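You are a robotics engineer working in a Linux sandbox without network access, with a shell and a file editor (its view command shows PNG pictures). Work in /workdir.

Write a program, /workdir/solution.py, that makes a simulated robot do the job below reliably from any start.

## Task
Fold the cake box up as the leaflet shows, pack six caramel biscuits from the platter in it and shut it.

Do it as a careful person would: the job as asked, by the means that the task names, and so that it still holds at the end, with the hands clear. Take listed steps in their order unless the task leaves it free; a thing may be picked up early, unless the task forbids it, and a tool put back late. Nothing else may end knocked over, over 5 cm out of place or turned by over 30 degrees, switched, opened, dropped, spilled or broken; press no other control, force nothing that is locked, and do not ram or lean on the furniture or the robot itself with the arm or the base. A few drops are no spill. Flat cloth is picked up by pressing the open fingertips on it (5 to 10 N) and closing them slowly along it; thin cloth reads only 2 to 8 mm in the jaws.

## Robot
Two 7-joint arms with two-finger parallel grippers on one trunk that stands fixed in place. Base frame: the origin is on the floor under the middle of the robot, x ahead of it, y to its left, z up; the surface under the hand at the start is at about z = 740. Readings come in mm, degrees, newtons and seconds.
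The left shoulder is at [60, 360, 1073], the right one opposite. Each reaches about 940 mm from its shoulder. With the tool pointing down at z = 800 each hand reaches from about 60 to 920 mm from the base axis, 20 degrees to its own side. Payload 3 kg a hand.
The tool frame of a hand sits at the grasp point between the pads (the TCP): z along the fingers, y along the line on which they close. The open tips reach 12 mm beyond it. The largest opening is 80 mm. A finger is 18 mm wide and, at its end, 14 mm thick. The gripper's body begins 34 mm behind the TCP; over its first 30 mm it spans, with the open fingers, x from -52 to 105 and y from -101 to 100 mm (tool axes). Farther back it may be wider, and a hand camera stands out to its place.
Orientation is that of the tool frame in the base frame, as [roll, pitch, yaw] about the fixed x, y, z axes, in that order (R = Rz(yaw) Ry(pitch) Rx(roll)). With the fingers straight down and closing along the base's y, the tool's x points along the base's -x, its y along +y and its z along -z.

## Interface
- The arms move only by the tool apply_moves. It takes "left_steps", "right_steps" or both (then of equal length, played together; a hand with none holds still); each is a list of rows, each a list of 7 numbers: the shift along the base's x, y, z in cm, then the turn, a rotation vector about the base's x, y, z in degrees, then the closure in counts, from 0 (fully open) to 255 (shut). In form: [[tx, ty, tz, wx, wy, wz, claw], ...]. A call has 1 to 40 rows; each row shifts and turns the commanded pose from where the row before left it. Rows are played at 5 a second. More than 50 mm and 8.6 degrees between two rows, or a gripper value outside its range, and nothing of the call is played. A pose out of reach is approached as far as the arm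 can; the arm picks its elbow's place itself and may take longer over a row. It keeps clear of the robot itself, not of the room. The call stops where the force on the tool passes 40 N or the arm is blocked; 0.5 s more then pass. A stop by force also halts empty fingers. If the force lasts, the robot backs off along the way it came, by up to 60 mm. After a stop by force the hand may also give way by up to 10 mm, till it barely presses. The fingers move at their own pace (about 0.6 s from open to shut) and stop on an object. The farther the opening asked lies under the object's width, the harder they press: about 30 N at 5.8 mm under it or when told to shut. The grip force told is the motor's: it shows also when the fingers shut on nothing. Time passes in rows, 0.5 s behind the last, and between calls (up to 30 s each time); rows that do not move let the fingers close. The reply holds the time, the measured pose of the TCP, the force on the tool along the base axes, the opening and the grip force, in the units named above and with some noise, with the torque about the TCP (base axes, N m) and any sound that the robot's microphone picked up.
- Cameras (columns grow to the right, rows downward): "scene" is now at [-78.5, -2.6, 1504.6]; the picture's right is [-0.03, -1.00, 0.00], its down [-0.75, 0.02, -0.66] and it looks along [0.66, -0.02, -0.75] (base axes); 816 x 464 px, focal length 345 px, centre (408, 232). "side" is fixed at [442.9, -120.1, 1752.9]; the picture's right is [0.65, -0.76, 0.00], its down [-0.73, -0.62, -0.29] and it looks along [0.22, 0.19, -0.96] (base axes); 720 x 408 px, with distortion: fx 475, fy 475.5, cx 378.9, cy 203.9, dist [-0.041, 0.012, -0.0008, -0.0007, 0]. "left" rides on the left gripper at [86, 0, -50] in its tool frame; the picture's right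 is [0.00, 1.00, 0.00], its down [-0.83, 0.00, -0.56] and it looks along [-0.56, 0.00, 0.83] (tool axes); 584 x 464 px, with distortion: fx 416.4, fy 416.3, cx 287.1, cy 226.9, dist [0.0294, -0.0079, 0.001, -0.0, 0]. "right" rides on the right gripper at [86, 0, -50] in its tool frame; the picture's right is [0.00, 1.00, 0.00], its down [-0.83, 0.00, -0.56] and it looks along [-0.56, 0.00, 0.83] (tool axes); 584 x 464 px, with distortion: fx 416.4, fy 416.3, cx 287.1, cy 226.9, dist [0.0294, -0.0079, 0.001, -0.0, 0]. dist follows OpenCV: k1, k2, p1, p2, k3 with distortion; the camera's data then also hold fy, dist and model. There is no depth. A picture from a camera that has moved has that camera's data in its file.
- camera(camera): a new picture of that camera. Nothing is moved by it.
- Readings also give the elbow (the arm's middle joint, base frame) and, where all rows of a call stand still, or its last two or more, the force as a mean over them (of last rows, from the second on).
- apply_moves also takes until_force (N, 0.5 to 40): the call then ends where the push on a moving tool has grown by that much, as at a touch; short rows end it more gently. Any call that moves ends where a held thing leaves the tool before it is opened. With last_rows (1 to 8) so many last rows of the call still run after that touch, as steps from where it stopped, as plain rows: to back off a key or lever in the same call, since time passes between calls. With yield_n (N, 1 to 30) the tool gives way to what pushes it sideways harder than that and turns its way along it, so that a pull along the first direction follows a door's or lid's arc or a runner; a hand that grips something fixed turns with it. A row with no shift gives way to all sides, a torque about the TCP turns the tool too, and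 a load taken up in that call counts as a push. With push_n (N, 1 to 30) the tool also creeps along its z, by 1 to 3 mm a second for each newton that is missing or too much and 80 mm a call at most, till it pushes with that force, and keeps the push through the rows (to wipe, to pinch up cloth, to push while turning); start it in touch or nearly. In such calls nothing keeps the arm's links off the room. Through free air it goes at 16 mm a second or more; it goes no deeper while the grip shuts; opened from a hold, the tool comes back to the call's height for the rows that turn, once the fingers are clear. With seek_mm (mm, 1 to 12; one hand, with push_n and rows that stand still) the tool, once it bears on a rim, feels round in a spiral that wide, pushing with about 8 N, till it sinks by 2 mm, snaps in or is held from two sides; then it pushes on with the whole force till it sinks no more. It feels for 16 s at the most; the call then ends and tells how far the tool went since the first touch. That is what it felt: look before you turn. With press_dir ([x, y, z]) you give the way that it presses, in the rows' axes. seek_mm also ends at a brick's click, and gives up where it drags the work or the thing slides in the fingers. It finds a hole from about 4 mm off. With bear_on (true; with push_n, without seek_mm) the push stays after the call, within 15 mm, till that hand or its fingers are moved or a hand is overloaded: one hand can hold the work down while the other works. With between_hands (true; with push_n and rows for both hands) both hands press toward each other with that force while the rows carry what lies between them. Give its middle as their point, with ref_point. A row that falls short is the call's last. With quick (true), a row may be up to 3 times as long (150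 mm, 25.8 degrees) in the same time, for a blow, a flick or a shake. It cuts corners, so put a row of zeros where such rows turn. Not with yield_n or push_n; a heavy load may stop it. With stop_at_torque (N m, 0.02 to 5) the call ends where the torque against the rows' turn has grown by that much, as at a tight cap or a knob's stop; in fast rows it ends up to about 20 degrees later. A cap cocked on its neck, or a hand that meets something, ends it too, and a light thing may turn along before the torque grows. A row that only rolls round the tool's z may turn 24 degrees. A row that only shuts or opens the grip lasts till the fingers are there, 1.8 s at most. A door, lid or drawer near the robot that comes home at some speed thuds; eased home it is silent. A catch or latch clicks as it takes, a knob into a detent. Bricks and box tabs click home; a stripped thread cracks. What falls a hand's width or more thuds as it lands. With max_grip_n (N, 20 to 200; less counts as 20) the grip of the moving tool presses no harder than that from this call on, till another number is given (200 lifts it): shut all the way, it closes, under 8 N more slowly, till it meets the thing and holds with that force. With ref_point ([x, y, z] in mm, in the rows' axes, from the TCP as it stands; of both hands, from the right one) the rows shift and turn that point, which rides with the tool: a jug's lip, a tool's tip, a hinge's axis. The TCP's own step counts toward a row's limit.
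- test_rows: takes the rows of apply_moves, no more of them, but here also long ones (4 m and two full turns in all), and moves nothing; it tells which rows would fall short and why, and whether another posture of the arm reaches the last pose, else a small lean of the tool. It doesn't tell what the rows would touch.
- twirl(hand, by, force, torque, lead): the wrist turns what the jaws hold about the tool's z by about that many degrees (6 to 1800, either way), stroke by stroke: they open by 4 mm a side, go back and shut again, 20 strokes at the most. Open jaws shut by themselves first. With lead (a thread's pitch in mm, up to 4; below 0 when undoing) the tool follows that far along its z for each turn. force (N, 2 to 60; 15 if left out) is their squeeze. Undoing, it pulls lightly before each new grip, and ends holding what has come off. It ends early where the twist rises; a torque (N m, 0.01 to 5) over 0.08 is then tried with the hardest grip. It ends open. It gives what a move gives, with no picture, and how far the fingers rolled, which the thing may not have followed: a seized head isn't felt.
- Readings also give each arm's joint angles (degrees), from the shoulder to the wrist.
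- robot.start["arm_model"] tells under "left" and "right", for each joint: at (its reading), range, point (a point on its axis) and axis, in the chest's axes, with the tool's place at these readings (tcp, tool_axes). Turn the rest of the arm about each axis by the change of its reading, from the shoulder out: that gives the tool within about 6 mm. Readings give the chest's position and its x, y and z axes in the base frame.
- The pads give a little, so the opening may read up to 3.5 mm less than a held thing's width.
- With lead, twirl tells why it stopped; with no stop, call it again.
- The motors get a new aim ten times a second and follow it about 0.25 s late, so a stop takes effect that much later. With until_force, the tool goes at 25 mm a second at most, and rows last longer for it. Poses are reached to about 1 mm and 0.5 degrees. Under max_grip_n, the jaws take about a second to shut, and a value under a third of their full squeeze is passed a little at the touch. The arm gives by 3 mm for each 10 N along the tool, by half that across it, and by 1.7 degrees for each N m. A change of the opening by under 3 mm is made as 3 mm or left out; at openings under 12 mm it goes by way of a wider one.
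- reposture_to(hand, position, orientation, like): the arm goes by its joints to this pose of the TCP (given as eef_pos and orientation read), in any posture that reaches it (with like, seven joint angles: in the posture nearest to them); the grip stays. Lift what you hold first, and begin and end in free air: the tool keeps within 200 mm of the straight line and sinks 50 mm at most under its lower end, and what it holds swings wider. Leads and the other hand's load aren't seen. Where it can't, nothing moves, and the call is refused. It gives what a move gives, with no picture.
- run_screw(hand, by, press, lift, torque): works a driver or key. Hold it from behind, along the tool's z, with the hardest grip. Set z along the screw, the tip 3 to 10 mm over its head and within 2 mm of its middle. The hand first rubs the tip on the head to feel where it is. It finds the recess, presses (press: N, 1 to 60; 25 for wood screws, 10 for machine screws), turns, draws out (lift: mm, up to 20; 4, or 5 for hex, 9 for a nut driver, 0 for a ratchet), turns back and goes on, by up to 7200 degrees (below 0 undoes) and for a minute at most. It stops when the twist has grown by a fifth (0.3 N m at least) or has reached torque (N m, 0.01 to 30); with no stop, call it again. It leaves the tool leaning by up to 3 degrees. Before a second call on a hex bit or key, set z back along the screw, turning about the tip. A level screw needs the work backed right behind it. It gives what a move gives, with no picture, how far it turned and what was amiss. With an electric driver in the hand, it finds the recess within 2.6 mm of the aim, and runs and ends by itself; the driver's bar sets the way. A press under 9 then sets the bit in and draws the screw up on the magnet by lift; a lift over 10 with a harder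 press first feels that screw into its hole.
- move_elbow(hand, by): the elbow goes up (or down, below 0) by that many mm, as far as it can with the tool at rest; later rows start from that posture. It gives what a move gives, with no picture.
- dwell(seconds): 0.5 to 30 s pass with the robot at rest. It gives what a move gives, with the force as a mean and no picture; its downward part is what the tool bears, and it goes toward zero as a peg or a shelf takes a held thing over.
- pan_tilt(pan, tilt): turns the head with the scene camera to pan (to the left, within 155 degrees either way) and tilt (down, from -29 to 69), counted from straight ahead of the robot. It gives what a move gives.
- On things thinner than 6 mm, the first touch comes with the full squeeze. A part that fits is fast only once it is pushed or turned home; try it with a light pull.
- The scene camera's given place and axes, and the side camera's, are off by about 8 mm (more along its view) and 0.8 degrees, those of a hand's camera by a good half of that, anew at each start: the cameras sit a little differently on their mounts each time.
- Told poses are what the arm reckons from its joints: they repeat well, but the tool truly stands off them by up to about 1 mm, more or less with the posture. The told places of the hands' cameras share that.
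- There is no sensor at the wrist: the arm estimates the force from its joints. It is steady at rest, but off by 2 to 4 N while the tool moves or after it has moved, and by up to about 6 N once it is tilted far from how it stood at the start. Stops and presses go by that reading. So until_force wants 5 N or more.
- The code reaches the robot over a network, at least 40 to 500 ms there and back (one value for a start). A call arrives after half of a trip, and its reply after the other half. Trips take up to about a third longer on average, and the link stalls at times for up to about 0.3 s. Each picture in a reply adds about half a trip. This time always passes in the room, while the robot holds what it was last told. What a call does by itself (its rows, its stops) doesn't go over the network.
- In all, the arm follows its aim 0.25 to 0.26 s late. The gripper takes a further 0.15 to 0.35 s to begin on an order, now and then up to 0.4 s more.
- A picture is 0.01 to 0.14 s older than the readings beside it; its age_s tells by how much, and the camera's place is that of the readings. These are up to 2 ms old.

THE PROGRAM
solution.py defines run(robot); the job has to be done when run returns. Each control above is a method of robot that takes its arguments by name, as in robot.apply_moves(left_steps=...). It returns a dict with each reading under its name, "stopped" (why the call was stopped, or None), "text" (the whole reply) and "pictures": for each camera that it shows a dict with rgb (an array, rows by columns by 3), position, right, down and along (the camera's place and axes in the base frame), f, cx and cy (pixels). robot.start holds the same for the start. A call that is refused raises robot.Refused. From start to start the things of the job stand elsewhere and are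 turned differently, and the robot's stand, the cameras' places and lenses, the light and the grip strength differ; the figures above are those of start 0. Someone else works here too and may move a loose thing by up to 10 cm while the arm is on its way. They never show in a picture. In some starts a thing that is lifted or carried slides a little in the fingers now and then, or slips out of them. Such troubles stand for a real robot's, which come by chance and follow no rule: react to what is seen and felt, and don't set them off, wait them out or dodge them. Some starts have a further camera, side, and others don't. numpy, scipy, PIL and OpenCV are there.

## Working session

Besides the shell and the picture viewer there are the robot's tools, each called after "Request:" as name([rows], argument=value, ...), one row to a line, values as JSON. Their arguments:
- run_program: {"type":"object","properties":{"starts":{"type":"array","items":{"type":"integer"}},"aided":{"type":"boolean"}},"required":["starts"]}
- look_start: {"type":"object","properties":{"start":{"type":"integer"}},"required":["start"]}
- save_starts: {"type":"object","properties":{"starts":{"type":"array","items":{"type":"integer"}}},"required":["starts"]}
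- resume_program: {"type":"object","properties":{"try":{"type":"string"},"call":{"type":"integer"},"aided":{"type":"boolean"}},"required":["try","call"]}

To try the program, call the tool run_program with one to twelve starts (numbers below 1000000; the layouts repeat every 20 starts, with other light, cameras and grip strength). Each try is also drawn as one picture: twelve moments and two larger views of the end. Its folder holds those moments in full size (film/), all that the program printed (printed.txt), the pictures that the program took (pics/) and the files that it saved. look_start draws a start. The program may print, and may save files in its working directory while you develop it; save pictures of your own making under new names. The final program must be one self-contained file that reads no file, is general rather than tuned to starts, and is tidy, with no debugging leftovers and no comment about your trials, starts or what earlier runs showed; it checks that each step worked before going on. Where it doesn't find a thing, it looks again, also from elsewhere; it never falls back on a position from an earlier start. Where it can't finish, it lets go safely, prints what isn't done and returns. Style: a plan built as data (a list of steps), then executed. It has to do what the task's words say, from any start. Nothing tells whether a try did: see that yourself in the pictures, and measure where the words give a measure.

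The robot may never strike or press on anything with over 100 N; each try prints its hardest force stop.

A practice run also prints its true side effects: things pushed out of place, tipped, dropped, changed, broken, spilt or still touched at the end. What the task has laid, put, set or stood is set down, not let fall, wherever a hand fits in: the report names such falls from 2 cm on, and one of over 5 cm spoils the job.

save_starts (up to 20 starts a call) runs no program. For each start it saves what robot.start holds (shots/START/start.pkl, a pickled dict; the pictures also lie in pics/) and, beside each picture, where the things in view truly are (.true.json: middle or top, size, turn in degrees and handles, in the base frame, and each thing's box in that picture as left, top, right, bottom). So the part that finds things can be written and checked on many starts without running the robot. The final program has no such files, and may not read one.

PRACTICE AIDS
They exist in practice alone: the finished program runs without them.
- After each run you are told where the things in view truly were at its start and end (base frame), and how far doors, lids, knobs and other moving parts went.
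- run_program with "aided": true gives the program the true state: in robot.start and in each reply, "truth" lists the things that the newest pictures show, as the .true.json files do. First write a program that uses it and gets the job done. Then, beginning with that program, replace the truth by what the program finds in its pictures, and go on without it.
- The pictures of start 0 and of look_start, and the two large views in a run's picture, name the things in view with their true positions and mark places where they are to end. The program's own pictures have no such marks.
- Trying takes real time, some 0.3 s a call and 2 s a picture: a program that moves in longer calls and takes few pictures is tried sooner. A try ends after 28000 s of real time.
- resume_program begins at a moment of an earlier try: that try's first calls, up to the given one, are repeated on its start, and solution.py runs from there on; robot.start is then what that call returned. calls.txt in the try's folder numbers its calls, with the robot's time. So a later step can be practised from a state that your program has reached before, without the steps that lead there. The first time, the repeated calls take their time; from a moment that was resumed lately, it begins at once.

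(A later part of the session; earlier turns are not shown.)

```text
start 321: the program ran to its end; ended at 1338 s after 706 calls; force stops 0; side effects: none; picture: runs/107_start321/film.png
truly, at the start (base frame, mm): cake box middle [558.0, 197.0, 741.0], turned -5.0 degrees; caramel biscuit middle [628.0, -85.0, 758.0], turned 58.0 degrees; cake box inside top [558.0, 198.0, 743.0], turned -5.0 degrees; caramel biscuit middle [552.0, -69.0, 758.0], turned -22.0 degrees; caramel biscuit middle [460.0, -128.0, 758.0], turned -62.0 degrees; caramel biscuit middle [613.0, -159.0, 758.0], turned 98.0 degrees; caramel biscuit middle [475.0, -53.0, 758.0], turned -102.0 degrees; caramel biscuit middle [536.0, -143.0, 758.0], turned 18.0 degrees; cake box back wall middle [569.0, 315.0, 741.0], turned to -0.0 degrees (shut 90.0, open 0.0); cake box right side middle [672.0, 186.0, 741.0], turned to 0.0 degrees (shut 90.0, open 0.0); cake box right back ear middle [683.0, 304.0, 741.0], turned to 0.0 degrees (shut 90.0, open 0.0); cake box left side middle [444.0, 207.0, 741.0], turned to 0.0 degrees (shut 90.0, open 0.0); cake box left back ear middle [456.0, 325.0, 741.0], turned to 0.0 degrees (shut 90.0, open 0.0); platter middle [544.0, -106.0, 744.0], turned -102.0 degrees; cake box front wall middle [547.0, 78.0, 741.0], turned to -0.0 degrees (shut 90.0, open 0.0); cake box right front ear middle [660.0, 66.0, 741.0], turned to -0.0 degrees (shut 90.0, open 0.0)
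truly, at the end (base frame, mm): cake box middle [537.0, 178.0, 741.0], turned 14.0 degrees; caramel biscuit middle [557.0, 241.0, 753.0], turned -13.0 degrees; cake box inside top [536.0, 180.0, 743.0], turned 14.0 degrees; caramel biscuit middle [489.0, 225.0, 753.0], turned 70.0 degrees; caramel biscuit middle [569.0, 192.0, 753.0], turned 149.0 degrees; caramel biscuit middle [501.0, 175.0, 753.0], turned 25.0 degrees; caramel biscuit middle [579.0, 140.0, 753.0], turned 107.0 degrees; caramel biscuit middle [511.0, 126.0, 753.0], turned -173.0 degrees; cake box wall top middle [558.0, 89.0, 791.0], turned to 88.7 degrees (shut 90.0, open 0.0); cake box left front ear middle [500.0, 75.0, 766.0], turned to 89.6 degrees (shut 90.0, open 0.0); cake box lid flap middle [556.0, 97.0, 770.0], turned to 87.0 degrees (shut 90.0, open 0.0); cake box front wall middle [559.0, 86.0, 766.0], turned to 89.4 degrees (shut 90.0, open 0.0); cake box inner wall middle [558.0, 93.0, 767.0], turned to 90.4 degrees (shut 90.0, open 0.0); cake box right front ear middle [617.0, 104.0, 766.0], turned to 89.6 degrees (shut 90.0, open 0.0); cake box lid middle [535.0, 185.0, 790.0], turned to 92.7 degrees (shut 90.0, open 0.0); cake box left lid wing middle [455.0, 162.0, 771.0], turned to 95.7 degrees (shut 90.0, open 0.0)
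truly, parts that move: cake box back wall turns from 90 (shut) to 0 (open) degrees: -0 at the start, -0 to 90.5 on the way, 87.4 at the end; cake box right side turns from 90 (shut) to 0 (open) degrees: 0 at the start, 0 to 139.8 on the way, 89.5 at the end; cake box right back ear turns from 90 (shut) to 0 (open) degrees: 0 at the start, -10.9 to 147.6 on the way, 89.4 at the end; cake box left side turns from 90 (shut) to 0 (open) degrees: 0 at the start, 0 to 137.7 on the way, 90.1 at the end; cake box left back ear turns from 90 (shut) to 0 (open) degrees: 0 at the start, -6.6 to 149.3 on the way, 89.4 at the end; cake box front wall turns from 90 (shut) to 0 (open) degrees: -0 at the start, -0.2 to 90.5 on the way, 89.4 at the end; cake box right front ear turns from 90 (shut) to 0 (open) degrees: -0 at the start, -0.8 to 146.2 on the way, 89.6 at the end; cake box lid turns from 90 (shut) to 0 (open) degrees: 0 at the start, -2.7 to 92.7 on the way, 92.7 at the end

start 322: the program ran to its end; ended at 1381 s after 690 calls; force stops 0; side effects: none; picture: runs/107_start322/film.png
truly, at the start (base frame, mm): cake box middle [645.0, 196.0, 741.0], turned -12.0 degrees; caramel biscuit middle [707.0, -149.0, 758.0], turned 98.0 degrees; cake box inside top [646.0, 197.0, 743.0], turned -12.0 degrees; caramel biscuit middle [619.0, -85.0, 758.0], turned -142.0 degrees; caramel biscuit middle [630.0, -160.0, 758.0], turned 178.0 degrees; caramel biscuit middle [553.0, -171.0, 758.0], turned -102.0 degrees; caramel biscuit middle [696.0, -74.0, 758.0], turned 138.0 degrees; caramel biscuit middle [542.0, -96.0, 758.0], turned -62.0 degrees; cake box left side middle [534.0, 219.0, 741.0], turned to 0.0 degrees (shut 90.0, open 0.0);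 red t-shirt middle [776.0, -357.0, 772.0], its own corners (two of the hem, then the upper outer ends) [[758.0, -366.0, 761.0], [779.0, -372.0, 741.0], [795.0, -297.0, 741.0], [800.0, -462.0, 747.0]], the middle of its top edge [838.0, -361.0, 741.0], 19% lying open; cake box left front ear middle [509.0, 101.0, 741.0], turned to -0.0 degrees (shut 90.0, open 0.0); cake box left back ear middle [558.0, 335.0, 741.0], turned to 0.0 degrees (shut 90.0, open 0.0); cake box front wall middle [621.0, 79.0, 741.0], turned to -0.0 degrees (shut 90.0, open 0.0); cake box back wall middle [670.0, 312.0, 741.0], turned to -0.0 degrees (shut 90.0, open 0.0); cake box wall top middle [616.0, 52.0, 741.0], turned to -0.0 degrees (shut 90.0, open 0.0); cake box inner wall middle [610.0, 25.0, 741.0], turned to 0.0 degrees (shut 90.0, open 0.0)
truly, at the end (base frame, mm): cake box middle [537.0, 184.0, 741.0], turned 15.0 degrees; caramel biscuit middle [556.0, 246.0, 753.0], turned 28.0 degrees; cake box inside top [537.0, 186.0, 743.0], turned 15.0 degrees; caramel biscuit middle [488.0, 228.0, 753.0], turned -51.0 degrees; caramel biscuit middle [569.0, 198.0, 753.0], turned -125.0 degrees; caramel biscuit middle [502.0, 181.0, 753.0], turned -12.0 degrees; caramel biscuit middle [582.0, 149.0, 753.0], turned -93.0 degrees; caramel biscuit middle [516.0, 132.0, 753.0], turned -172.0 degrees; cake box wall top middle [560.0, 96.0, 791.0], turned to 88.4 degrees (shut 90.0, open 0.0); cake box left front ear middle [502.0, 81.0, 766.0], turned to 89.6 degrees (shut 90.0, open 0.0); cake box lid flap middle [558.0, 104.0, 770.0], turned to 87.0 degrees (shut 90.0, open 0.0); cake box front wall middle [561.0, 93.0, 766.0], turned to 89.4 degrees (shut 90.0, open 0.0); cake box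 inner wall middle [560.0, 100.0, 767.0], turned to 90.7 degrees (shut 90.0, open 0.0); cake box right front ear middle [619.0, 111.0, 766.0], turned to 89.6 degrees (shut 90.0, open 0.0); cake box lid middle [535.0, 191.0, 790.0], turned to 92.7 degrees (shut 90.0, open 0.0); cake box left lid wing middle [456.0, 167.0, 771.0], turned to 95.5 degrees (shut 90.0, open 0.0)
truly, parts that move: cake box left side turns from 90 (shut) to 0 (open) degrees: 0 at the start, 0 to 139 on the way, 89.9 at the end; cake box left front ear turns from 90 (shut) to 0 (open) degrees: -0 at the start, -9.2 to 150.7 on the way, 89.6 at the end; cake box left back ear turns from 90 (shut) to 0 (open) degrees: 0 at the start, -9.2 to 150.7 on the way, 89.4 at the end; cake box front wall turns from 90 (shut) to 0 (open) degrees: -0 at the start, -0 to 90.5 on the way, 89.4 at the end; cake box back wall turns from 90 (shut) to 0 (open) degrees: -0 at the start, -0.6 to 90.5 on the way, 87.4 at the end; cake box wall top turns from 90 (shut) to 0 (open) degrees: -0 at the start, -0.2 to 97.6 on the way, 88.4 at the end; cake box inner wall turns from 90 (shut) to 0 (open) degrees: 0 at the start, -0.1 to 109.3 on the way, 90.7 at the end; cake box right side turns from 90 (shut) to 0 (open) degrees: 0 at the start, 0 to 139.1 on the way, 89.8 at the end

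start 323: the program ran to its end; ended at 1606 s after 751 calls; force stops 0; side effects: caramel cake broken; picture: runs/107_start323/film.png
truly, at the start (base frame, mm): cake box middle [619.0, 153.0, 741.0], turned 12.0 degrees; caramel biscuit middle [577.0, -248.0, 758.0], turned 140.0 degrees; cake box inside top [618.0, 155.0, 743.0], turned 12.0 degrees; caramel biscuit middle [550.0, -175.0, 758.0], turned -140.0 degrees; caramel biscuit middle [479.0, -201.0, 758.0], turned 180.0 degrees; caramel biscuit middle [603.0, -322.0, 758.0], turned 60.0 degrees; caramel biscuit middle [505.0, -274.0, 758.0], turned 100.0 degrees; caramel biscuit middle [531.0, -348.0, 758.0], turned 20.0 degrees; platter middle [541.0, -261.0, 744.0], turned 20.0 degrees; cake box front wall middle [643.0, 36.0, 741.0], turned to -0.0 degrees (shut 90.0, open 0.0); cake box wall top middle [648.0, 9.0, 741.0], turned to -0.0 degrees (shut 90.0, open 0.0); cake box right side middle [731.0, 176.0, 741.0], turned to 0.0 degrees (shut 90.0, open 0.0); cake box left side middle [507.0, 130.0, 741.0], turned to 0.0 degrees (shut 90.0, open 0.0); cake box inner wall middle [654.0, -18.0, 741.0], turned to 0.0 degrees (shut 90.0, open 0.0); cake box right front ear middle [755.0, 58.0, 741.0], turned to -0.0 degrees (shut 90.0, open 0.0); cake box left front ear middle [531.0, 12.0, 741.0], turned to -0.0 degrees (shut 90.0, open 0.0)
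truly, at the end (base frame, mm): cake box middle [493.0, 173.0, 741.0], turned 15.0 degrees; caramel biscuit middle [512.0, 235.0, 753.0], turned -50.0 degrees; cake box inside top [493.0, 175.0, 743.0], turned 15.0 degrees; caramel biscuit middle [445.0, 216.0, 753.0], turned -90.0 degrees; caramel biscuit middle [525.0, 188.0, 753.0], turned -129.0 degrees; caramel biscuit middle [460.0, 169.0, 753.0], turned -171.0 degrees; caramel biscuit middle [537.0, 139.0, 753.0], turned 150.0 degrees; caramel biscuit middle [9349.0, -5652.0, -59990.0], turned 19.0 degrees; red t-shirt middle [776.0, -408.0, 772.0], its own corners (two of the hem, then the upper outer ends) [[758.0, -416.0, 761.0], [779.0, -422.0, 741.0], [795.0, -347.0, 741.0], [800.0, -512.0, 747.0]], the middle of its top edge [838.0, -411.0, 741.0], 19% lying open; cake box right lid wing middle [511.0, 423.0, 761.0], turned to 96.9 degrees (shut 90.0, open 0.0); cake box lid flap middle [405.0, 496.0, 758.0], turned to 51.9 degrees (shut 90.0, open 0.0); cake box lid middle [432.0, 398.0, 742.0], turned to -1.2 degrees (shut 90.0, open 0.0); cake box left lid wing middle [351.0, 380.0, 761.0], turned to 96.3 degrees (shut 90.0, open 0.0); cake box right back ear middle [529.0, 279.0, 766.0], turned to 86.7 degrees (shut 90.0, open 0.0); cake box back wall middle [462.0, 288.0, 742.0], turned to 1.2 degrees (shut 90.0, open 0.0); cake box left back ear middle [409.0, 246.0, 766.0], turned to 88.3 degrees (shut 90.0, open 0.0)
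truly, parts that move: cake box front wall turns from 90 (shut) to 0 (open) degrees: -0 at the start, -0.1 to 90.9 on the way, 89.4 at the end; cake box wall top turns from 90 (shut) to 0 (open) degrees: -0 at the start, -0.2 to 97.4 on the way, 89.3 at the end; cake box right side turns from 90 (shut) to 0 (open) degrees: 0 at the start, 0 to 138.2 on the way, 89.7 at the end; cake box left side turns from 90 (shut) to 0 (open) degrees: 0 at the start, 0 to 140 on the way, 89.7 at the end; cake box inner wall turns from 90 (shut) to 0 (open) degrees: 0 at the start, 0 to 108.7 on the way, 89.9 at the end; cake box right front ear turns from 90 (shut) to 0 (open) degrees: -0 at the start, -7.5 to 150.1 on the way, 89.6 at the end; cake box left front ear turns from 90 (shut) to 0 (open) degrees: -0 at the start, -11.3 to 149 on the way, 89.6 at the end; cake box lid flap turns from 90 (shut) to 0 (open) degrees: 0 at the start, 0 to 99.3 on the way, 51.9 at the end

start 324: the program ran to its end; ended at 1411 s after 700 calls; force stops 0; side effects: none; picture: runs/107_start324/film.png
truly, at the start (base frame, mm): cake box middle [548.0, 227.0, 741.0], turned 15.0 degrees; caramel biscuit middle [472.0, -178.0, 758.0], turned -26.0 degrees; cake box inside top [548.0, 228.0, 743.0], turned 15.0 degrees; caramel biscuit middle [609.0, -71.0, 758.0], turned 174.0 degrees; caramel biscuit middle [506.0, -108.0, 758.0], turned 54.0 degrees; caramel biscuit middle [540.0, -38.0, 758.0], turned 134.0 degrees; caramel biscuit middle [575.0, -141.0, 758.0], turned 94.0 degrees; caramel biscuit middle [541.0, -211.0, 758.0], turned 14.0 degrees; red t-shirt middle [776.0, -307.0, 772.0], its own corners (two of the hem, then the upper outer ends) [[758.0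, -316.0, 761.0], [779.0, -322.0, 741.0], [795.0, -247.0, 741.0], [800.0, -412.0, 747.0]], the middle of its top edge [838.0, -311.0, 741.0], 19% lying open; cake box front wall middle [579.0, 112.0, 741.0], turned to -0.0 degrees (shut 90.0, open 0.0); cake box right side middle [658.0, 257.0, 741.0], turned to 0.0 degrees (shut 90.0, open 0.0); cake box wall top middle [587.0, 85.0, 741.0], turned to -0.0 degrees (shut 90.0, open 0.0); platter middle [540.0, -124.0, 744.0], turned -26.0 degrees; cake box right front ear middle [690.0, 140.0, 741.0], turned to -0.0 degrees (shut 90.0, open 0.0); cake box left side middle [438.0, 197.0, 741.0], turned to 0.0 degrees (shut 90.0, open 0.0); cake box inner wall middle [594.0, 58.0, 741.0], turned to 0.0 degrees (shut 90.0, open 0.0)
truly, at the end (base frame, mm): cake box middle [538.0, 182.0, 741.0], turned 14.0 degrees; cake box inside top [537.0, 184.0, 743.0], turned 14.0 degrees; caramel biscuit middle [489.0, 227.0, 753.0], turned -96.0 degrees; caramel biscuit middle [571.0, 195.0, 753.0], turned 143.0 degrees; caramel biscuit middle [504.0, 179.0, 753.0], turned -176.0 degrees; caramel biscuit middle [582.0, 145.0, 753.0], turned 63.0 degrees; caramel biscuit middle [514.0, 130.0, 753.0], turned 104.0 degrees; cake box wall top middle [561.0, 94.0, 791.0], turned to 88.5 degrees (shut 90.0, open 0.0); cake box left front ear middle [502.0, 79.0, 766.0], turned to 89.6 degrees (shut 90.0, open 0.0); cake box front wall middle [561.0, 90.0, 766.0], turned to 89.4 degrees (shut 90.0, open 0.0); cake box lid flap middle [558.0, 102.0, 769.0], turned to 86.7 degrees (shut 90.0, open 0.0); cake box inner wall middle [560.0, 97.0, 767.0], turned to 90.7 degrees (shut 90.0, open 0.0); cake box right front ear middle [619.0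, 109.0, 766.0], turned to 89.6 degrees (shut 90.0, open 0.0); cake box lid middle [536.0, 189.0, 790.0], turned to 93.0 degrees (shut 90.0, open 0.0); cake box left lid wing middle [456.0, 165.0, 771.0], turned to 94.7 degrees (shut 90.0, open 0.0); cake box left side middle [451.0, 160.0, 766.0], turned to 90.1 degrees (shut 90.0, open 0.0)
truly, parts that move: cake box front wall turns from 90 (shut) to 0 (open) degrees: -0 at the start, -0 to 90.9 on the way, 89.4 at the end; cake box right side turns from 90 (shut) to 0 (open) degrees: 0 at the start, 0 to 140.1 on the way, 89.8 at the end; cake box wall top turns from 90 (shut) to 0 (open) degrees: -0 at the start, -0.2 to 97.4 on the way, 88.5 at the end; cake box right front ear turns from 90 (shut) to 0 (open) degrees: -0 at the start, -11.5 to 149 on the way, 89.6 at the end; cake box left side turns from 90 (shut) to 0 (open) degrees: 0 at the start, 0 to 139.2 on the way, 90.1 at the end; cake box inner wall turns from 90 (shut) to 0 (open) degrees: 0 at the start, 0 to 108.8 on the way, 90.7 at the end; cake box back wall turns from 90 (shut) to 0 (open) degrees: -0 at the start, -0.6 to 90.5 on the way, 87.5 at the end; cake box left front ear turns from 90 (shut) to 0 (open) degrees: -0 at the start, -9.7 to 152 on the way, 89.6 at the end

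start 325: the program ran to its end; ended at 1670 s after 720 calls; force stops 0; side effects: none; picture: runs/107_start325/film.png
truly, at the start (base frame, mm): cake box middle [629.0, 163.0, 741.0], turned 26.0 degrees; caramel biscuit middle [627.0, -209.0, 758.0], turned 125.0 degrees; cake box inside top [628.0, 165.0, 743.0], turned 26.0 degrees; caramel biscuit middle [620.0, -285.0, 758.0], turned 85.0 degrees; caramel biscuit middle [465.0, -272.0, 758.0], turned -115.0 degrees; caramel biscuit middle [543.0, -279.0, 758.0], turned 165.0 degrees; caramel biscuit middle [471.0, -197.0, 758.0], turned -75.0 degrees; caramel biscuit middle [549.0, -203.0, 758.0], turned -155.0 degrees; cake box left side middle [526.0, 113.0, 741.0], turned to 0.0 degrees (shut 90.0, open 0.0); cake box back wall middle [577.0, 270.0, 741.0], turned to -0.0 degrees (shut 90.0, open 0.0); cake box right side middle [732.0, 213.0, 741.0], turned to 0.0 degrees (shut 90.0, open 0.0); cake box front wall middle [681.0, 56.0, 741.0], turned to -0.0 degrees (shut 90.0, open 0.0); cake box left back ear middle [475.0, 220.0, 741.0], turned to 0.0 degrees (shut 90.0, open 0.0); cake box wall top middle [693.0, 30.0, 741.0], turned to -0.0 degrees (shut 90.0, open 0.0); cake box left front ear middle [579.0, 5.0, 741.0], turned to -0.0 degrees (shut 90.0, open 0.0); cake box right back ear middle [680.0, 319.0, 741.0], turned to 0.0 degrees (shut 90.0, open 0.0)
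truly, at the end (base frame, mm): cake box middle [537.0, 182.0, 741.0], turned 14.0 degrees; caramel biscuit middle [557.0, 244.0, 753.0], turned 15.0 degrees; cake box inside top [537.0, 184.0, 743.0], turned 14.0 degrees; caramel biscuit middle [490.0, 227.0, 753.0], turned -70.0 degrees; caramel biscuit middle [568.0, 195.0, 753.0], turned -147.0 degrees; caramel biscuit middle [502.0, 179.0, 753.0], turned -25.0 degrees; caramel biscuit middle [582.0, 145.0, 753.0], turned -105.0 degrees; caramel biscuit middle [516.0, 129.0, 753.0], turned -177.0 degrees; cake box wall top middle [560.0, 94.0, 791.0], turned to 87.8 degrees (shut 90.0, open 0.0); cake box left front ear middle [501.0, 79.0, 766.0], turned to 89.6 degrees (shut 90.0, open 0.0); cake box front wall middle [561.0, 90.0, 766.0], turned to 89.4 degrees (shut 90.0, open 0.0); cake box lid flap middle [558.0, 102.0, 768.0], turned to 86.5 degrees (shut 90.0, open 0.0); cake box inner wall middle [559.0, 97.0, 767.0], turned to 91.3 degrees (shut 90.0, open 0.0); cake box right front ear middle [618.0, 109.0, 766.0], turned to 89.6 degrees (shut 90.0, open 0.0); cake box lid middle [535.0, 189.0, 789.0], turned to 93.2 degrees (shut 90.0, open 0.0); cake box left lid wing middle [456.0, 166.0, 770.0], turned to 96.1 degrees (shut 90.0, open 0.0)
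truly, parts that move: cake box left side turns from 90 (shut) to 0 (open) degrees: 0 at the start, 0 to 137.8 on the way, 89.9 at the end; cake box back wall turns from 90 (shut) to 0 (open) degrees: -0 at the start, -0.5 to 90.5 on the way, 87.5 at the end; cake box right side turns from 90 (shut) to 0 (open) degrees: 0 at the start, 0 to 138.8 on the way, 89.7 at the end; cake box front wall turns from 90 (shut) to 0 (open) degrees: -0 at the start, -0.1 to 90.6 on the way, 89.4 at the end; cake box left back ear turns from 90 (shut) to 0 (open) degrees: 0 at the start, -6.6 to 148.1 on the way, 89.4 at the end; cake box wall top turns from 90 (shut) to 0 (open) degrees: -0 at the start, -0.2 to 96.8 on the way, 87.8 at the end; cake box left front ear turns from 90 (shut) to 0 (open) degrees: -0 at the start, -6.7 to 150.6 on the way, 89.6 at the end; cake box right back ear turns from 90 (shut) to 0 (open) degrees: 0 at the start, -8.7 to 150.9 on the way, 89.4 at the end

start 326: the program ran to its end; ended at 1611 s after 872 calls; force stops 0; side effects: caramel cake broken; caramel cake broken; picture: runs/107_start326/film.png
truly, at the start (base frame, mm): cake box middle [574.0, 10.0, 741.0], turned -28.0 degrees; caramel biscuit middle [700.0, -247.0, 758.0], turned -150.0 degrees; cake box inside top [574.0, 11.0, 743.0], turned -28.0 degrees; caramel biscuit middle [777.0, -324.0, 758.0], turned 90.0 degrees; caramel biscuit middle [622.0, -247.0, 758.0], turned -70.0 degrees; caramel biscuit middle [621.0, -323.0, 758.0], turned -110.0 degrees; caramel biscuit middle [778.0, -248.0, 758.0], turned 130.0 degrees; caramel biscuit middle [699.0, -323.0, 758.0], turned 170.0 degrees; cake box left side middle [473.0, 64.0, 741.0], turned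 to 0.0 degrees (shut 90.0, open 0.0); cake box left front ear middle [416.0, -43.0, 741.0], turned to -0.0 degrees (shut 90.0, open 0.0); cake box left back ear middle [529.0, 168.0, 741.0], turned to 0.0 degrees (shut 90.0, open 0.0); cake box front wall middle [517.0, -95.0, 741.0], turned to -0.0 degrees (shut 90.0, open 0.0); cake box back wall middle [630.0, 115.0, 741.0], turned to -0.0 degrees (shut 90.0, open 0.0); cake box wall top middle [504.0, -120.0, 741.0], turned to -0.0 degrees (shut 90.0, open 0.0); cake box inner wall middle [491.0, -144.0, 741.0], turned to 0.0 degrees (shut 90.0, open 0.0); cake box right side middle [674.0, -44.0, 741.0], turned to 0.0 degrees (shut 90.0, open 0.0)
truly, at the end (base frame, mm): cake box middle [493.0, 173.0, 741.0], turned 15.0 degrees; caramel biscuit middle [511.0, 233.0, 753.0], turned 20.0 degrees; cake box inside top [493.0, 175.0, 743.0], turned 15.0 degrees; caramel biscuit middle [447.0, 218.0, 753.0], turned -140.0 degrees; caramel biscuit middle [523.0, 186.0, 753.0], turned -101.0 degrees; caramel biscuit middle [457.0, 169.0, 753.0], turned 180.0 degrees; caramel biscuit middle [9350.0, -8750.0, -59990.0], turned -150.0 degrees; caramel biscuit middle [9350.0, -9750.0, -59990.0], turned -115.0 degrees; red t-shirt middle [769.0, -511.0, 770.0], its own corners (two of the hem, then the upper outer ends) [[758.0, -518.0, 761.0], [779.0, -522.0, 741.0], [795.0, -447.0, 741.0], [798.0, -616.0, 743.0]], the middle of its top edge [838.0, -511.0, 741.0], 20% lying open; cake box right lid wing middle [512.0, 423.0, 761.0], turned to 95.8 degrees (shut 90.0, open 0.0); cake box lid flap middle [406.0, 496.0, 758.0], turned to 52.8 degrees (shut 90.0, open 0.0); cake box lid middle [432.0, 398.0, 742.0],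 turned to -1.2 degrees (shut 90.0, open 0.0); cake box left lid wing middle [351.0, 380.0, 761.0], turned to 94.0 degrees (shut 90.0, open 0.0); cake box right back ear middle [529.0, 279.0, 766.0], turned to 86.7 degrees (shut 90.0, open 0.0); platter middle [700.0, -285.0, 744.0], turned 89.0 degrees; cake box back wall middle [462.0, 288.0, 742.0], turned to 1.0 degrees (shut 90.0, open 0.0)
truly, parts that move: cake box left side turns from 90 (shut) to 0 (open) degrees: 0 at the start, 0 to 139.7 on the way, 89.8 at the end; cake box left front ear turns from 90 (shut) to 0 (open) degrees: -0 at the start, -10.7 to 151.2 on the way, 89.6 at the end; cake box left back ear turns from 90 (shut) to 0 (open) degrees: 0 at the start, -10.7 to 149.4 on the way, 88.2 at the end; cake box front wall turns from 90 (shut) to 0 (open) degrees: -0 at the start, -0 to 90.6 on the way, 89.4 at the end; cake box back wall turns from 90 (shut) to 0 (open) degrees: -0 at the start, -0.6 to 14.4 on the way, 1 at the end; cake box wall top turns from 90 (shut) to 0 (open) degrees: -0 at the start, -0.2 to 97.7 on the way, 89 at the end; cake box inner wall turns from 90 (shut) to 0 (open) degrees: 0 at the start, 0 to 109.1 on the way, 90.2 at the end; cake box right side turns from 90 (shut) to 0 (open) degrees: 0 at the start, 0 to 139.8 on the way, 89.8 at the end

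start 327: the program ran to its end; ended at 1400 s after 679 calls; force stops 0; side effects: none; picture: runs/107_start327/film.png
truly, at the start (base frame, mm): cake box middle [587.0, 53.0, 741.0], turned 21.0 degrees; caramel biscuit middle [753.0, -250.0, 758.0], turned 110.0 degrees; cake box inside top [587.0, 55.0, 743.0], turned 21.0 degrees; caramel biscuit middle [728.0, -179.0, 758.0], turned 150.0 degrees; caramel biscuit middle [680.0, -277.0, 758.0], turned -170.0 degrees; caramel biscuit middle [606.0, -303.0, 758.0], turned -90.0 degrees; caramel biscuit middle [581.0, -232.0, 758.0], turned -50.0 degrees; caramel biscuit middle [654.0, -205.0, 758.0], turned -130.0 degrees; cake box back wall middle [545.0, 165.0, 741.0], turned to -0.0 degrees (shut 90.0, open 0.0); cake box right back ear middle [652.0, 205.0, 741.0], turned to 0.0 degrees (shut 90.0, open 0.0); cake box right side middle [694.0, 94.0, 741.0], turned to 0.0 degrees (shut 90.0, open 0.0); cake box left back ear middle [439.0, 124.0, 741.0], turned to 0.0 degrees (shut 90.0, open 0.0); cake box left side middle [481.0, 13.0, 741.0], turned to 0.0 degrees (shut 90.0, open 0.0); cake box lid middle [505.0, 271.0, 741.0], turned to 0.0 degrees (shut 90.0, open 0.0); cake box front wall middle [630.0, -58.0, 741.0], turned to -0.0 degrees (shut 90.0, open 0.0); cake box right lid wing middle [601.0, 311.0, 741.0], turned to 0.0 degrees (shut 90.0, open 0.0)
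truly, at the end (base frame, mm): cake box middle [534.0, 181.0, 741.0], turned 14.0 degrees; caramel biscuit middle [550.0, 246.0, 753.0], turned -49.0 degrees; cake box inside top [533.0, 183.0, 743.0], turned 14.0 degrees; caramel biscuit middle [487.0, 228.0, 753.0], turned 39.0 degrees; caramel biscuit middle [564.0, 196.0, 753.0], turned -121.0 degrees; caramel biscuit middle [496.0, 179.0, 753.0], turned -81.0 degrees; caramel biscuit middle [576.0, 145.0, 753.0], turned 0.0 degrees; caramel biscuit middle [508.0, 129.0, 753.0], turned -160.0 degrees; cake box wall top middle [556.0, 93.0, 791.0], turned to 88.2 degrees (shut 90.0, open 0.0); cake box left front ear middle [498.0, 78.0, 766.0], turned to 89.6 degrees (shut 90.0, open 0.0); cake box front wall middle [557.0, 89.0, 766.0], turned to 89.4 degrees (shut 90.0, open 0.0); cake box lid flap middle [554.0, 101.0, 769.0], turned to 86.6 degrees (shut 90.0, open 0.0); cake box inner wall middle [555.0, 96.0, 767.0], turned to 91.0 degrees (shut 90.0, open 0.0); cake box right front ear middle [615.0, 108.0, 766.0], turned to 89.6 degrees (shut 90.0, open 0.0); cake box lid middle [532.0, 188.0, 790.0], turned to 93.1 degrees (shut 90.0, open 0.0); cake box left lid wing middle [452.0, 165.0, 770.0], turned to 94.8 degrees (shut 90.0, open 0.0)
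truly, parts that move: cake box back wall turns from 90 (shut) to 0 (open) degrees: -0 at the start, -0.6 to 90.5 on the way, 87.5 at the end; cake box right back ear turns from 90 (shut) to 0 (open) degrees: 0 at the start, -9.6 to 149.2 on the way, 89.4 at the end; cake box right side turns from 90 (shut) to 0 (open) degrees: 0 at the start, 0 to 139.2 on the way, 89.9 at the end; cake box left back ear turns from 90 (shut) to 0 (open) degrees: 0 at the start, -8 to 147.7 on the way, 89.4 at the end; cake box left side turns from 90 (shut) to 0 (open) degrees: 0 at the start, 0 to 138.4 on the way, 89.6 at the end; cake box lid turns from 90 (shut) to 0 (open) degrees: 0 at the start, -2.7 to 93.1 on the way, 93.1 at the end; cake box front wall turns from 90 (shut) to 0 (open) degrees: -0 at the start, -0.1 to 90.8 on the way, 89.4 at the end; cake box right lid wing turns from 90 (shut) to 0 (open) degrees: 0 at the start, 0 to 164.7 on the way, 96.5 at the end

start 328: the program ran to its end; ended at 1561 s after 807 calls; force stops 0; side effects: caramel cake broken; picture: runs/107_start328/film.png
truly, at the start (base frame, mm): cake box middle [544.0, 237.0, 741.0], turned -3.0 degrees; caramel biscuit middle [475.0, -65.0, 758.0], turned -110.0 degrees; cake box inside top [544.0, 238.0, 743.0], turned -3.0 degrees; caramel biscuit middle [619.0, -161.0, 758.0], turned 10.0 degrees; caramel biscuit middle [580.0, -94.0, 758.0], turned -70.0 degrees; caramel biscuit middle [541.0, -27.0, 758.0], turned -150.0 degrees; caramel biscuit middle [514.0, -132.0, 758.0], turned -30.0 degrees; caramel biscuit middle [553.0, -200.0, 758.0], turned 50.0 degrees; cake box left side middle [430.0, 242.0, 741.0], turned to 0.0 degrees (shut 90.0, open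 0.0); cake box front wall middle [539.0, 118.0, 741.0], turned to -0.0 degrees (shut 90.0, open 0.0); platter middle [547.0, -113.0, 744.0], turned -150.0 degrees; cake box left front ear middle [425.0, 122.0, 741.0], turned to -0.0 degrees (shut 90.0, open 0.0); cake box wall top middle [537.0, 90.0, 741.0], turned to -0.0 degrees (shut 90.0, open 0.0); cake box inner wall middle [536.0, 62.0, 741.0], turned to 0.0 degrees (shut 90.0, open 0.0); cake box back wall middle [549.0, 356.0, 741.0], turned to -0.0 degrees (shut 90.0, open 0.0); cake box right side middle [658.0, 232.0, 741.0], turned to 0.0 degrees (shut 90.0, open 0.0)
truly, at the end (base frame, mm): cake box middle [492.0, 174.0, 741.0], turned 15.0 degrees; caramel biscuit middle [510.0, 235.0, 753.0], turned -90.0 degrees; cake box inside top [492.0, 175.0, 743.0], turned 15.0 degrees; caramel biscuit middle [445.0, 217.0, 753.0], turned -6.0 degrees; caramel biscuit middle [526.0, 187.0, 753.0], turned 60.0 degrees; caramel biscuit middle [459.0, 170.0, 753.0], turned 101.0 degrees; caramel biscuit middle [538.0, 139.0, 753.0], turned 140.0 degrees; caramel biscuit middle [9349.0, -6552.0, -59990.0], turned -112.0 degrees; red t-shirt middle [778.0, -310.0, 769.0], its own corners (two of the hem, then the upper outer ends) [[759.0, -317.0, 760.0], [779.0, -322.0, 741.0], [795.0, -247.0, 741.0], [800.0, -414.0, 749.0]], the middle of its top edge [838.0, -311.0, 741.0], 20% lying open; cake box right lid wing middle [511.0, 424.0, 762.0], turned to 96.8 degrees (shut 90.0, open 0.0); cake box lid flap middle [406.0, 497.0, 758.0], turned to 51.3 degrees (shut 90.0, open 0.0); cake box lid middle [432.0, 399.0, 742.0], turned to -1.3 degrees (shut 90.0, open 0.0); cake box left lid wing middle [351.0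, 381.0, 762.0], turned to 95.7 degrees (shut 90.0, open 0.0); cake box right back ear middle [528.0, 279.0, 766.0], turned to 87.4 degrees (shut 90.0, open 0.0); cake box back wall middle [461.0, 289.0, 742.0], turned to 1.3 degrees (shut 90.0, open 0.0); cake box left back ear middle [408.0, 247.0, 766.0], turned to 88.1 degrees (shut 90.0, open 0.0)
truly, parts that move: cake box left side turns from 90 (shut) to 0 (open) degrees: 0 at the start, 0 to 138.5 on the way, 89.8 at the end; cake box front wall turns from 90 (shut) to 0 (open) degrees: -0 at the start, -0 to 90.6 on the way, 89.4 at the end; cake box left front ear turns from 90 (shut) to 0 (open) degrees: -0 at the start, -8.2 to 150.9 on the way, 89.6 at the end; cake box wall top turns from 90 (shut) to 0 (open) degrees: -0 at the start, -0.2 to 97.5 on the way, 88.3 at the end; cake box inner wall turns from 90 (shut) to 0 (open) degrees: 0 at the start, 0 to 108 on the way, 90.9 at the end; cake box back wall turns from 90 (shut) to 0 (open) degrees: -0 at the start, -0.8 to 14.6 on the way, 1.3 at the end; cake box right side turns from 90 (shut) to 0 (open) degrees: 0 at the start, 0 to 138.5 on the way, 89.9 at the end; cake box left back ear turns from 90 (shut) to 0 (open) degrees: 0 at the start, -8.2 to 149.9 on the way, 88.1 at the end

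start 331: the program ran to its end; ended at 1271 s after 690 calls; force stops 0; side effects: none; picture: runs/107_start331/film.png
truly, at the start (base frame, mm): cake box middle [553.0, 201.0, 741.0], turned 15.0 degrees; caramel biscuit middle [522.0, -133.0, 758.0], turned -88.0 degrees; cake box inside top [553.0, 202.0, 743.0], turned 15.0 degrees; caramel biscuit middle [559.0, -64.0, 758.0], turned -168.0 degrees; caramel biscuit middle [626.0, -100.0, 758.0], turned 152.0 degrees; caramel biscuit middle [552.0, -237.0, 758.0], turned -48.0 degrees; caramel biscuit middle [589.0, -169.0, 758.0], turned -128.0 degrees; caramel biscuit middle [485.0, -202.0, 758.0], turned -8.0 degrees; red t-shirt middle [776.0, -307.0, 772.0], its own corners (two of the hem, then the upper outer ends) [[758.0, -316.0, 761.0], [779.0, -322.0, 741.0], [795.0, -247.0, 741.0], [800.0, -412.0, 747.0]], the middle of its top edge [838.0, -311.0, 741.0], 19% lying open; platter middle [556.0, -151.0, 744.0], turned 152.0 degrees; cake box front wall middle [584.0, 85.0, 741.0], turned to -0.0 degrees (shut 90.0, open 0.0); cake box left side middle [443.0, 171.0, 741.0], turned to 0.0 degrees (shut 90.0, open 0.0); cake box left front ear middle [474.0, 55.0, 741.0], turned to -0.0 degrees (shut 90.0, open 0.0); cake box wall top middle [591.0, 58.0, 741.0], turned to -0.0 degrees (shut 90.0, open 0.0); cake box inner wall middle [598.0, 32.0, 741.0], turned to 0.0 degrees (shut 90.0, open 0.0); cake box right side middle [664.0, 230.0, 741.0], turned to 0.0 degrees (shut 90.0, open 0.0)
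truly, at the end (base frame, mm): cake box middle [538.0, 185.0, 741.0], turned 16.0 degrees; caramel biscuit middle [553.0, 248.0, 753.0], turned -77.0 degrees; cake box inside top [538.0, 187.0, 743.0], turned 16.0 degrees; caramel biscuit middle [489.0, 229.0, 753.0], turned -117.0 degrees; caramel biscuit middle [569.0, 199.0, 753.0], turned 3.0 degrees; caramel biscuit middle [504.0, 180.0, 753.0], turned -38.0 degrees; caramel biscuit middle [584.0, 151.0, 753.0], turned 82.0 degrees; caramel biscuit middle [519.0, 132.0, 753.0], turned 43.0 degrees; cake box wall top middle [564.0, 97.0, 791.0], turned to 89.1 degrees (shut 90.0, open 0.0); cake box left front ear middle [506.0, 81.0, 766.0], turned to 89.6 degrees (shut 90.0, open 0.0); cake box lid flap middle [562.0, 105.0, 769.0], turned to 86.8 degrees (shut 90.0, open 0.0); cake box front wall middle [565.0, 94.0, 766.0], turned to 89.4 degrees (shut 90.0, open 0.0); cake box inner wall middle [563.0, 101.0, 766.0], turned to 90.1 degrees (shut 90.0, open 0.0); cake box lid middle [537.0, 192.0, 790.0], turned to 92.8 degrees (shut 90.0, open 0.0); cake box right front ear middle [622.0, 114.0, 766.0], turned to 89.6 degrees (shut 90.0, open 0.0); cake box left lid wing middle [457.0, 166.0, 771.0], turned to 95.1 degrees (shut 90.0, open 0.0)
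truly, parts that move: cake box front wall turns from 90 (shut) to 0 (open) degrees: -0 at the start, -0.2 to 90.9 on the way, 89.4 at the end; cake box left side turns from 90 (shut) to 0 (open) degrees: 0 at the start, 0 to 139.8 on the way, 89.9 at the end; cake box left front ear turns from 90 (shut) to 0 (open) degrees: -0 at the start, -11 to 150 on the way, 89.6 at the end; cake box wall top turns from 90 (shut) to 0 (open) degrees: -0 at the start, -0.2 to 97.5 on the way, 89.1 at the end; cake box inner wall turns from 90 (shut) to 0 (open) degrees: 0 at the start, 0 to 110.4 on the way, 90.1 at the end; cake box right side turns from 90 (shut) to 0 (open) degrees: 0 at the start, 0 to 138.7 on the way, 89.7 at the end; cake box back wall turns from 90 (shut) to 0 (open) degrees: -0 at the start, -0.1 to 90.5 on the way, 87.5 at the end; cake box right front ear turns from 90 (shut) to 0 (open) degrees: -0 at the start, -8.7 to 150.2 on the way, 89.6 at the end
```

```bash
cd /workdir; grep -h -B5 "crash" runs/107_start*/log.txt | cut -c1-130
```

```text
 v c522 [1046] apply R[  39.3 -235.4   11.4] F[-1. -0.  0.] w46.9 g0.1 
 v c523 [1048] apply R[  39.3 -235.4   11.4] F[-0. -0.  0.] w46.0 g0.1 
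 v c524 [1050] apply R[  39.3 -235.4   11.4] F[-0. -0.  0.] w45.0 g0.0 
 v c525 [1051] apply R[  39.3 -235.4   11.4] F[-0. -0.  0.] w45.0 g0.1 
 v c526 [1053] apply R[  39.3 -235.4   11.4] F[-0. -0.  0.] w44.1 g0.9 
   c527 [1054] apply R[  39.3 -235.1   12.8] F[-0. -1.  2.] w33.6 g0.6 ['heard: crash', 'stopped in row 4 (right hand): the held t
--
 v c568 [1137] apply R[ -58.  -282.9   11.6] F[-0. -0. -0.] w56.0 g0.1 
 v c569 [1138] apply R[ -58.  -282.9   11.6] F[-0. -0. -0.] w46.9 g0.1 
 v c570 [1140] apply R[ -58.  -282.9   11.7] F[-0. -0. -0.] w46.0 g0.1 
 v c571 [1143] apply R[ -58.  -282.9   11.7] F[-0.  0. -0.] w46.0 g0.0 
 v c572 [1144] apply R[ -58.  -282.9   11.7] F[-0. -0. -0.] w45.0 g0.1 
   c573 [1147] apply R[ -57.7 -282.4   12. ] F[-0.  0.  0.] w43.7 g0.3 ['heard: crash', 'stopped in row 4 (right hand): the force 
--
 v c612 [1230] apply R[ -83.  -417.    10.5] F[-1.  2.  3.] w47.6 g0.1 
 v c613 [1232] apply R[ -83.  -417.    10.5] F[-1.  2.  2.] w46.2 g0.1 
 v c614 [1234] apply R[ -83.  -417.    10.5] F[-1.  2.  3.] w45.2 g0.2 
 v c615 [1236] apply R[ -83.  -417.    10.5] F[-1.  2.  3.] w45.2 g0.1 
 v c616 [1238] apply R[ -83.  -417.    10.5] F[-1.  2.  3.] w44.5 g12.8 
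   c617 [1238] apply R[ -82.8 -416.9   16.3] F[-0.  2.  1.] w44.5 g0.1 ['heard: crash', 'stopped in row 1 (right hand): the held t
--
 v c499 [928] apply R[  47.3 -329.4   11.2] F[-0. -0.  2.] w55.9 g0.1 
 v c500 [929] apply R[  47.3 -329.4   11.3] F[-0. -0.  2.] w47.0 g0.3 
 v c501 [931] apply R[  47.3 -329.4   11.2] F[-0. -0.  2.] w45.9 g0.0 
 v c502 [933] apply R[  47.3 -329.4   11.2] F[-0. -0.  2.] w45.1 g0.0 
 v c503 [935] apply R[  47.3 -329.4   11.2] F[-0. -0.  2.] w45.1 g0.0 
   c504 [937] apply R[  47.3 -329.4   11.2] F[-0. -1.  2.] w34.4 g0.1 ['heard: crash', 'stopped in row 4 (right hand): the held th
--
 v c628 [1163] apply R[ 159.8 -405.4   11.2] F[-1. -1.  0.] w55.9 g0.0 
 v c629 [1164] apply R[ 159.7 -405.3   11.1] F[-1. -0.  0.] w47.0 g0.0 
 v c630 [1166] apply R[ 159.7 -405.3   11.1] F[-1. -0.  0.] w46.2 g0.1 
 v c631 [1168] apply R[ 159.7 -405.3   11.1] F[-0. -0.  1.] w45.5 g0.1 
 v c632 [1170] apply R[ 159.7 -405.3   11.2] F[-1. -0.  1.] w44.8 g1.1 
   c633 [1171] apply R[ 160.5 -405.3   12.1] F[-1. -0. -0.] w44.4 g0.0 ['heard: crash', 'stopped in row 3 (right hand): the force 
--
 v c626 [1320] apply R[ -98.4 -513.8   11.1] F[ 2. -1. -1.] w56.0 g0.0 
 v c627 [1321] apply R[ -98.3 -513.7   11.2] F[ 2. -1. -1.] w47.0 g0.1 
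 v c628 [1323] apply R[ -98.3 -513.7   11.2] F[ 2. -1. -1.] w46.0 g0.1 
 v c629 [1324] apply R[ -98.3 -513.7   11.2] F[ 2. -1. -1.] w45.0 g0.0 
 v c630 [1326] apply R[ -98.3 -513.7   11.2] F[ 2. -1. -1.] w45.0 g0.1 
   c631 [1328] apply R[ -98.3 -513.7   11.3] F[ 2. -1. -1.] w34.2 g0.1 ['heard: crash', 'stopped in row 4 (right hand): the held t
--
 v c539 [1003] apply R[  92.5 -459.5   11.2] F[2. 1. 0.] w46.6 g0.0 
 v c540 [1004] apply R[  92.5 -459.5   11.2] F[ 2.  1. -0.] w46.2 g0.1 
 v c541 [1006] apply R[  92.5 -459.5   11.2] F[ 2.  1. -0.] w45.2 g0.1 
 v c542 [1007] apply R[  92.5 -459.5   11.2] F[ 2.  1. -0.] w45.2 g0.0 
 v c543 [1009] apply R[  92.5 -459.5   11.2] F[ 2.  1. -0.] w44.5 g3.1 
   c544 [1010] apply R[  91.9 -460.6   29.9] F[-1.  2.  0.] w43.5 g0.0 ['heard: crash', 'stopped in row 2 (right hand): the held t
--
 v c607 [1134] apply R[  -2.1 -510.3   11.3] F[-1.  1.  0.] w45.9 g0.0 
 v c608 [1136] apply R[  -2.1 -510.3   11.3] F[-1.  1.  0.] w45.9 g0.0 
 v c609 [1138] apply R[  -2.1 -510.3   11.3] F[-1.  1.  0.] w44.9 g0.0 
 v c610 [1139] apply R[  -2.1 -510.3   11.3] F[-1.  1.  0.] w44.2 g0.1 
 v c611 [1141] apply R[  -2.1 -510.3   11.2] F[-1.  1.  0.] w43.9 g3.1 
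   c612 [1142] apply R[  -2.1 -509.9   15.9] F[ 1.  2. -0.] w42.8 g0.1 ['heard: crash', 'stopped in row 1 (right hand): the held t
--
 v c537 [1010] apply R[ -75.  -216.4   11.3] F[1. 0. 1.] w46.8 g0.1 
 v c538 [1012] apply R[ -75.  -216.4   11.3] F[ 1. -0.  1.] w46.6 g0.1 
 v c539 [1014] apply R[ -75.  -216.4   11.3] F[ 1. -0.  1.] w46.1 g0.1 
 v c540 [1015] apply R[ -75.  -216.4   11.3] F[ 1. -0.  1.] w45.1 g0.1 
 v c541 [1017] apply R[ -75.  -216.4   11.3] F[ 1. -0.  1.] w44.4 g0.1 
   c542 [1018] apply R[ -75.  -216.4   11.3] F[ 1. -0.  1.] w41.8 g3.1 ['heard: crash', 'stopped in row 3 (right hand): the held t
```

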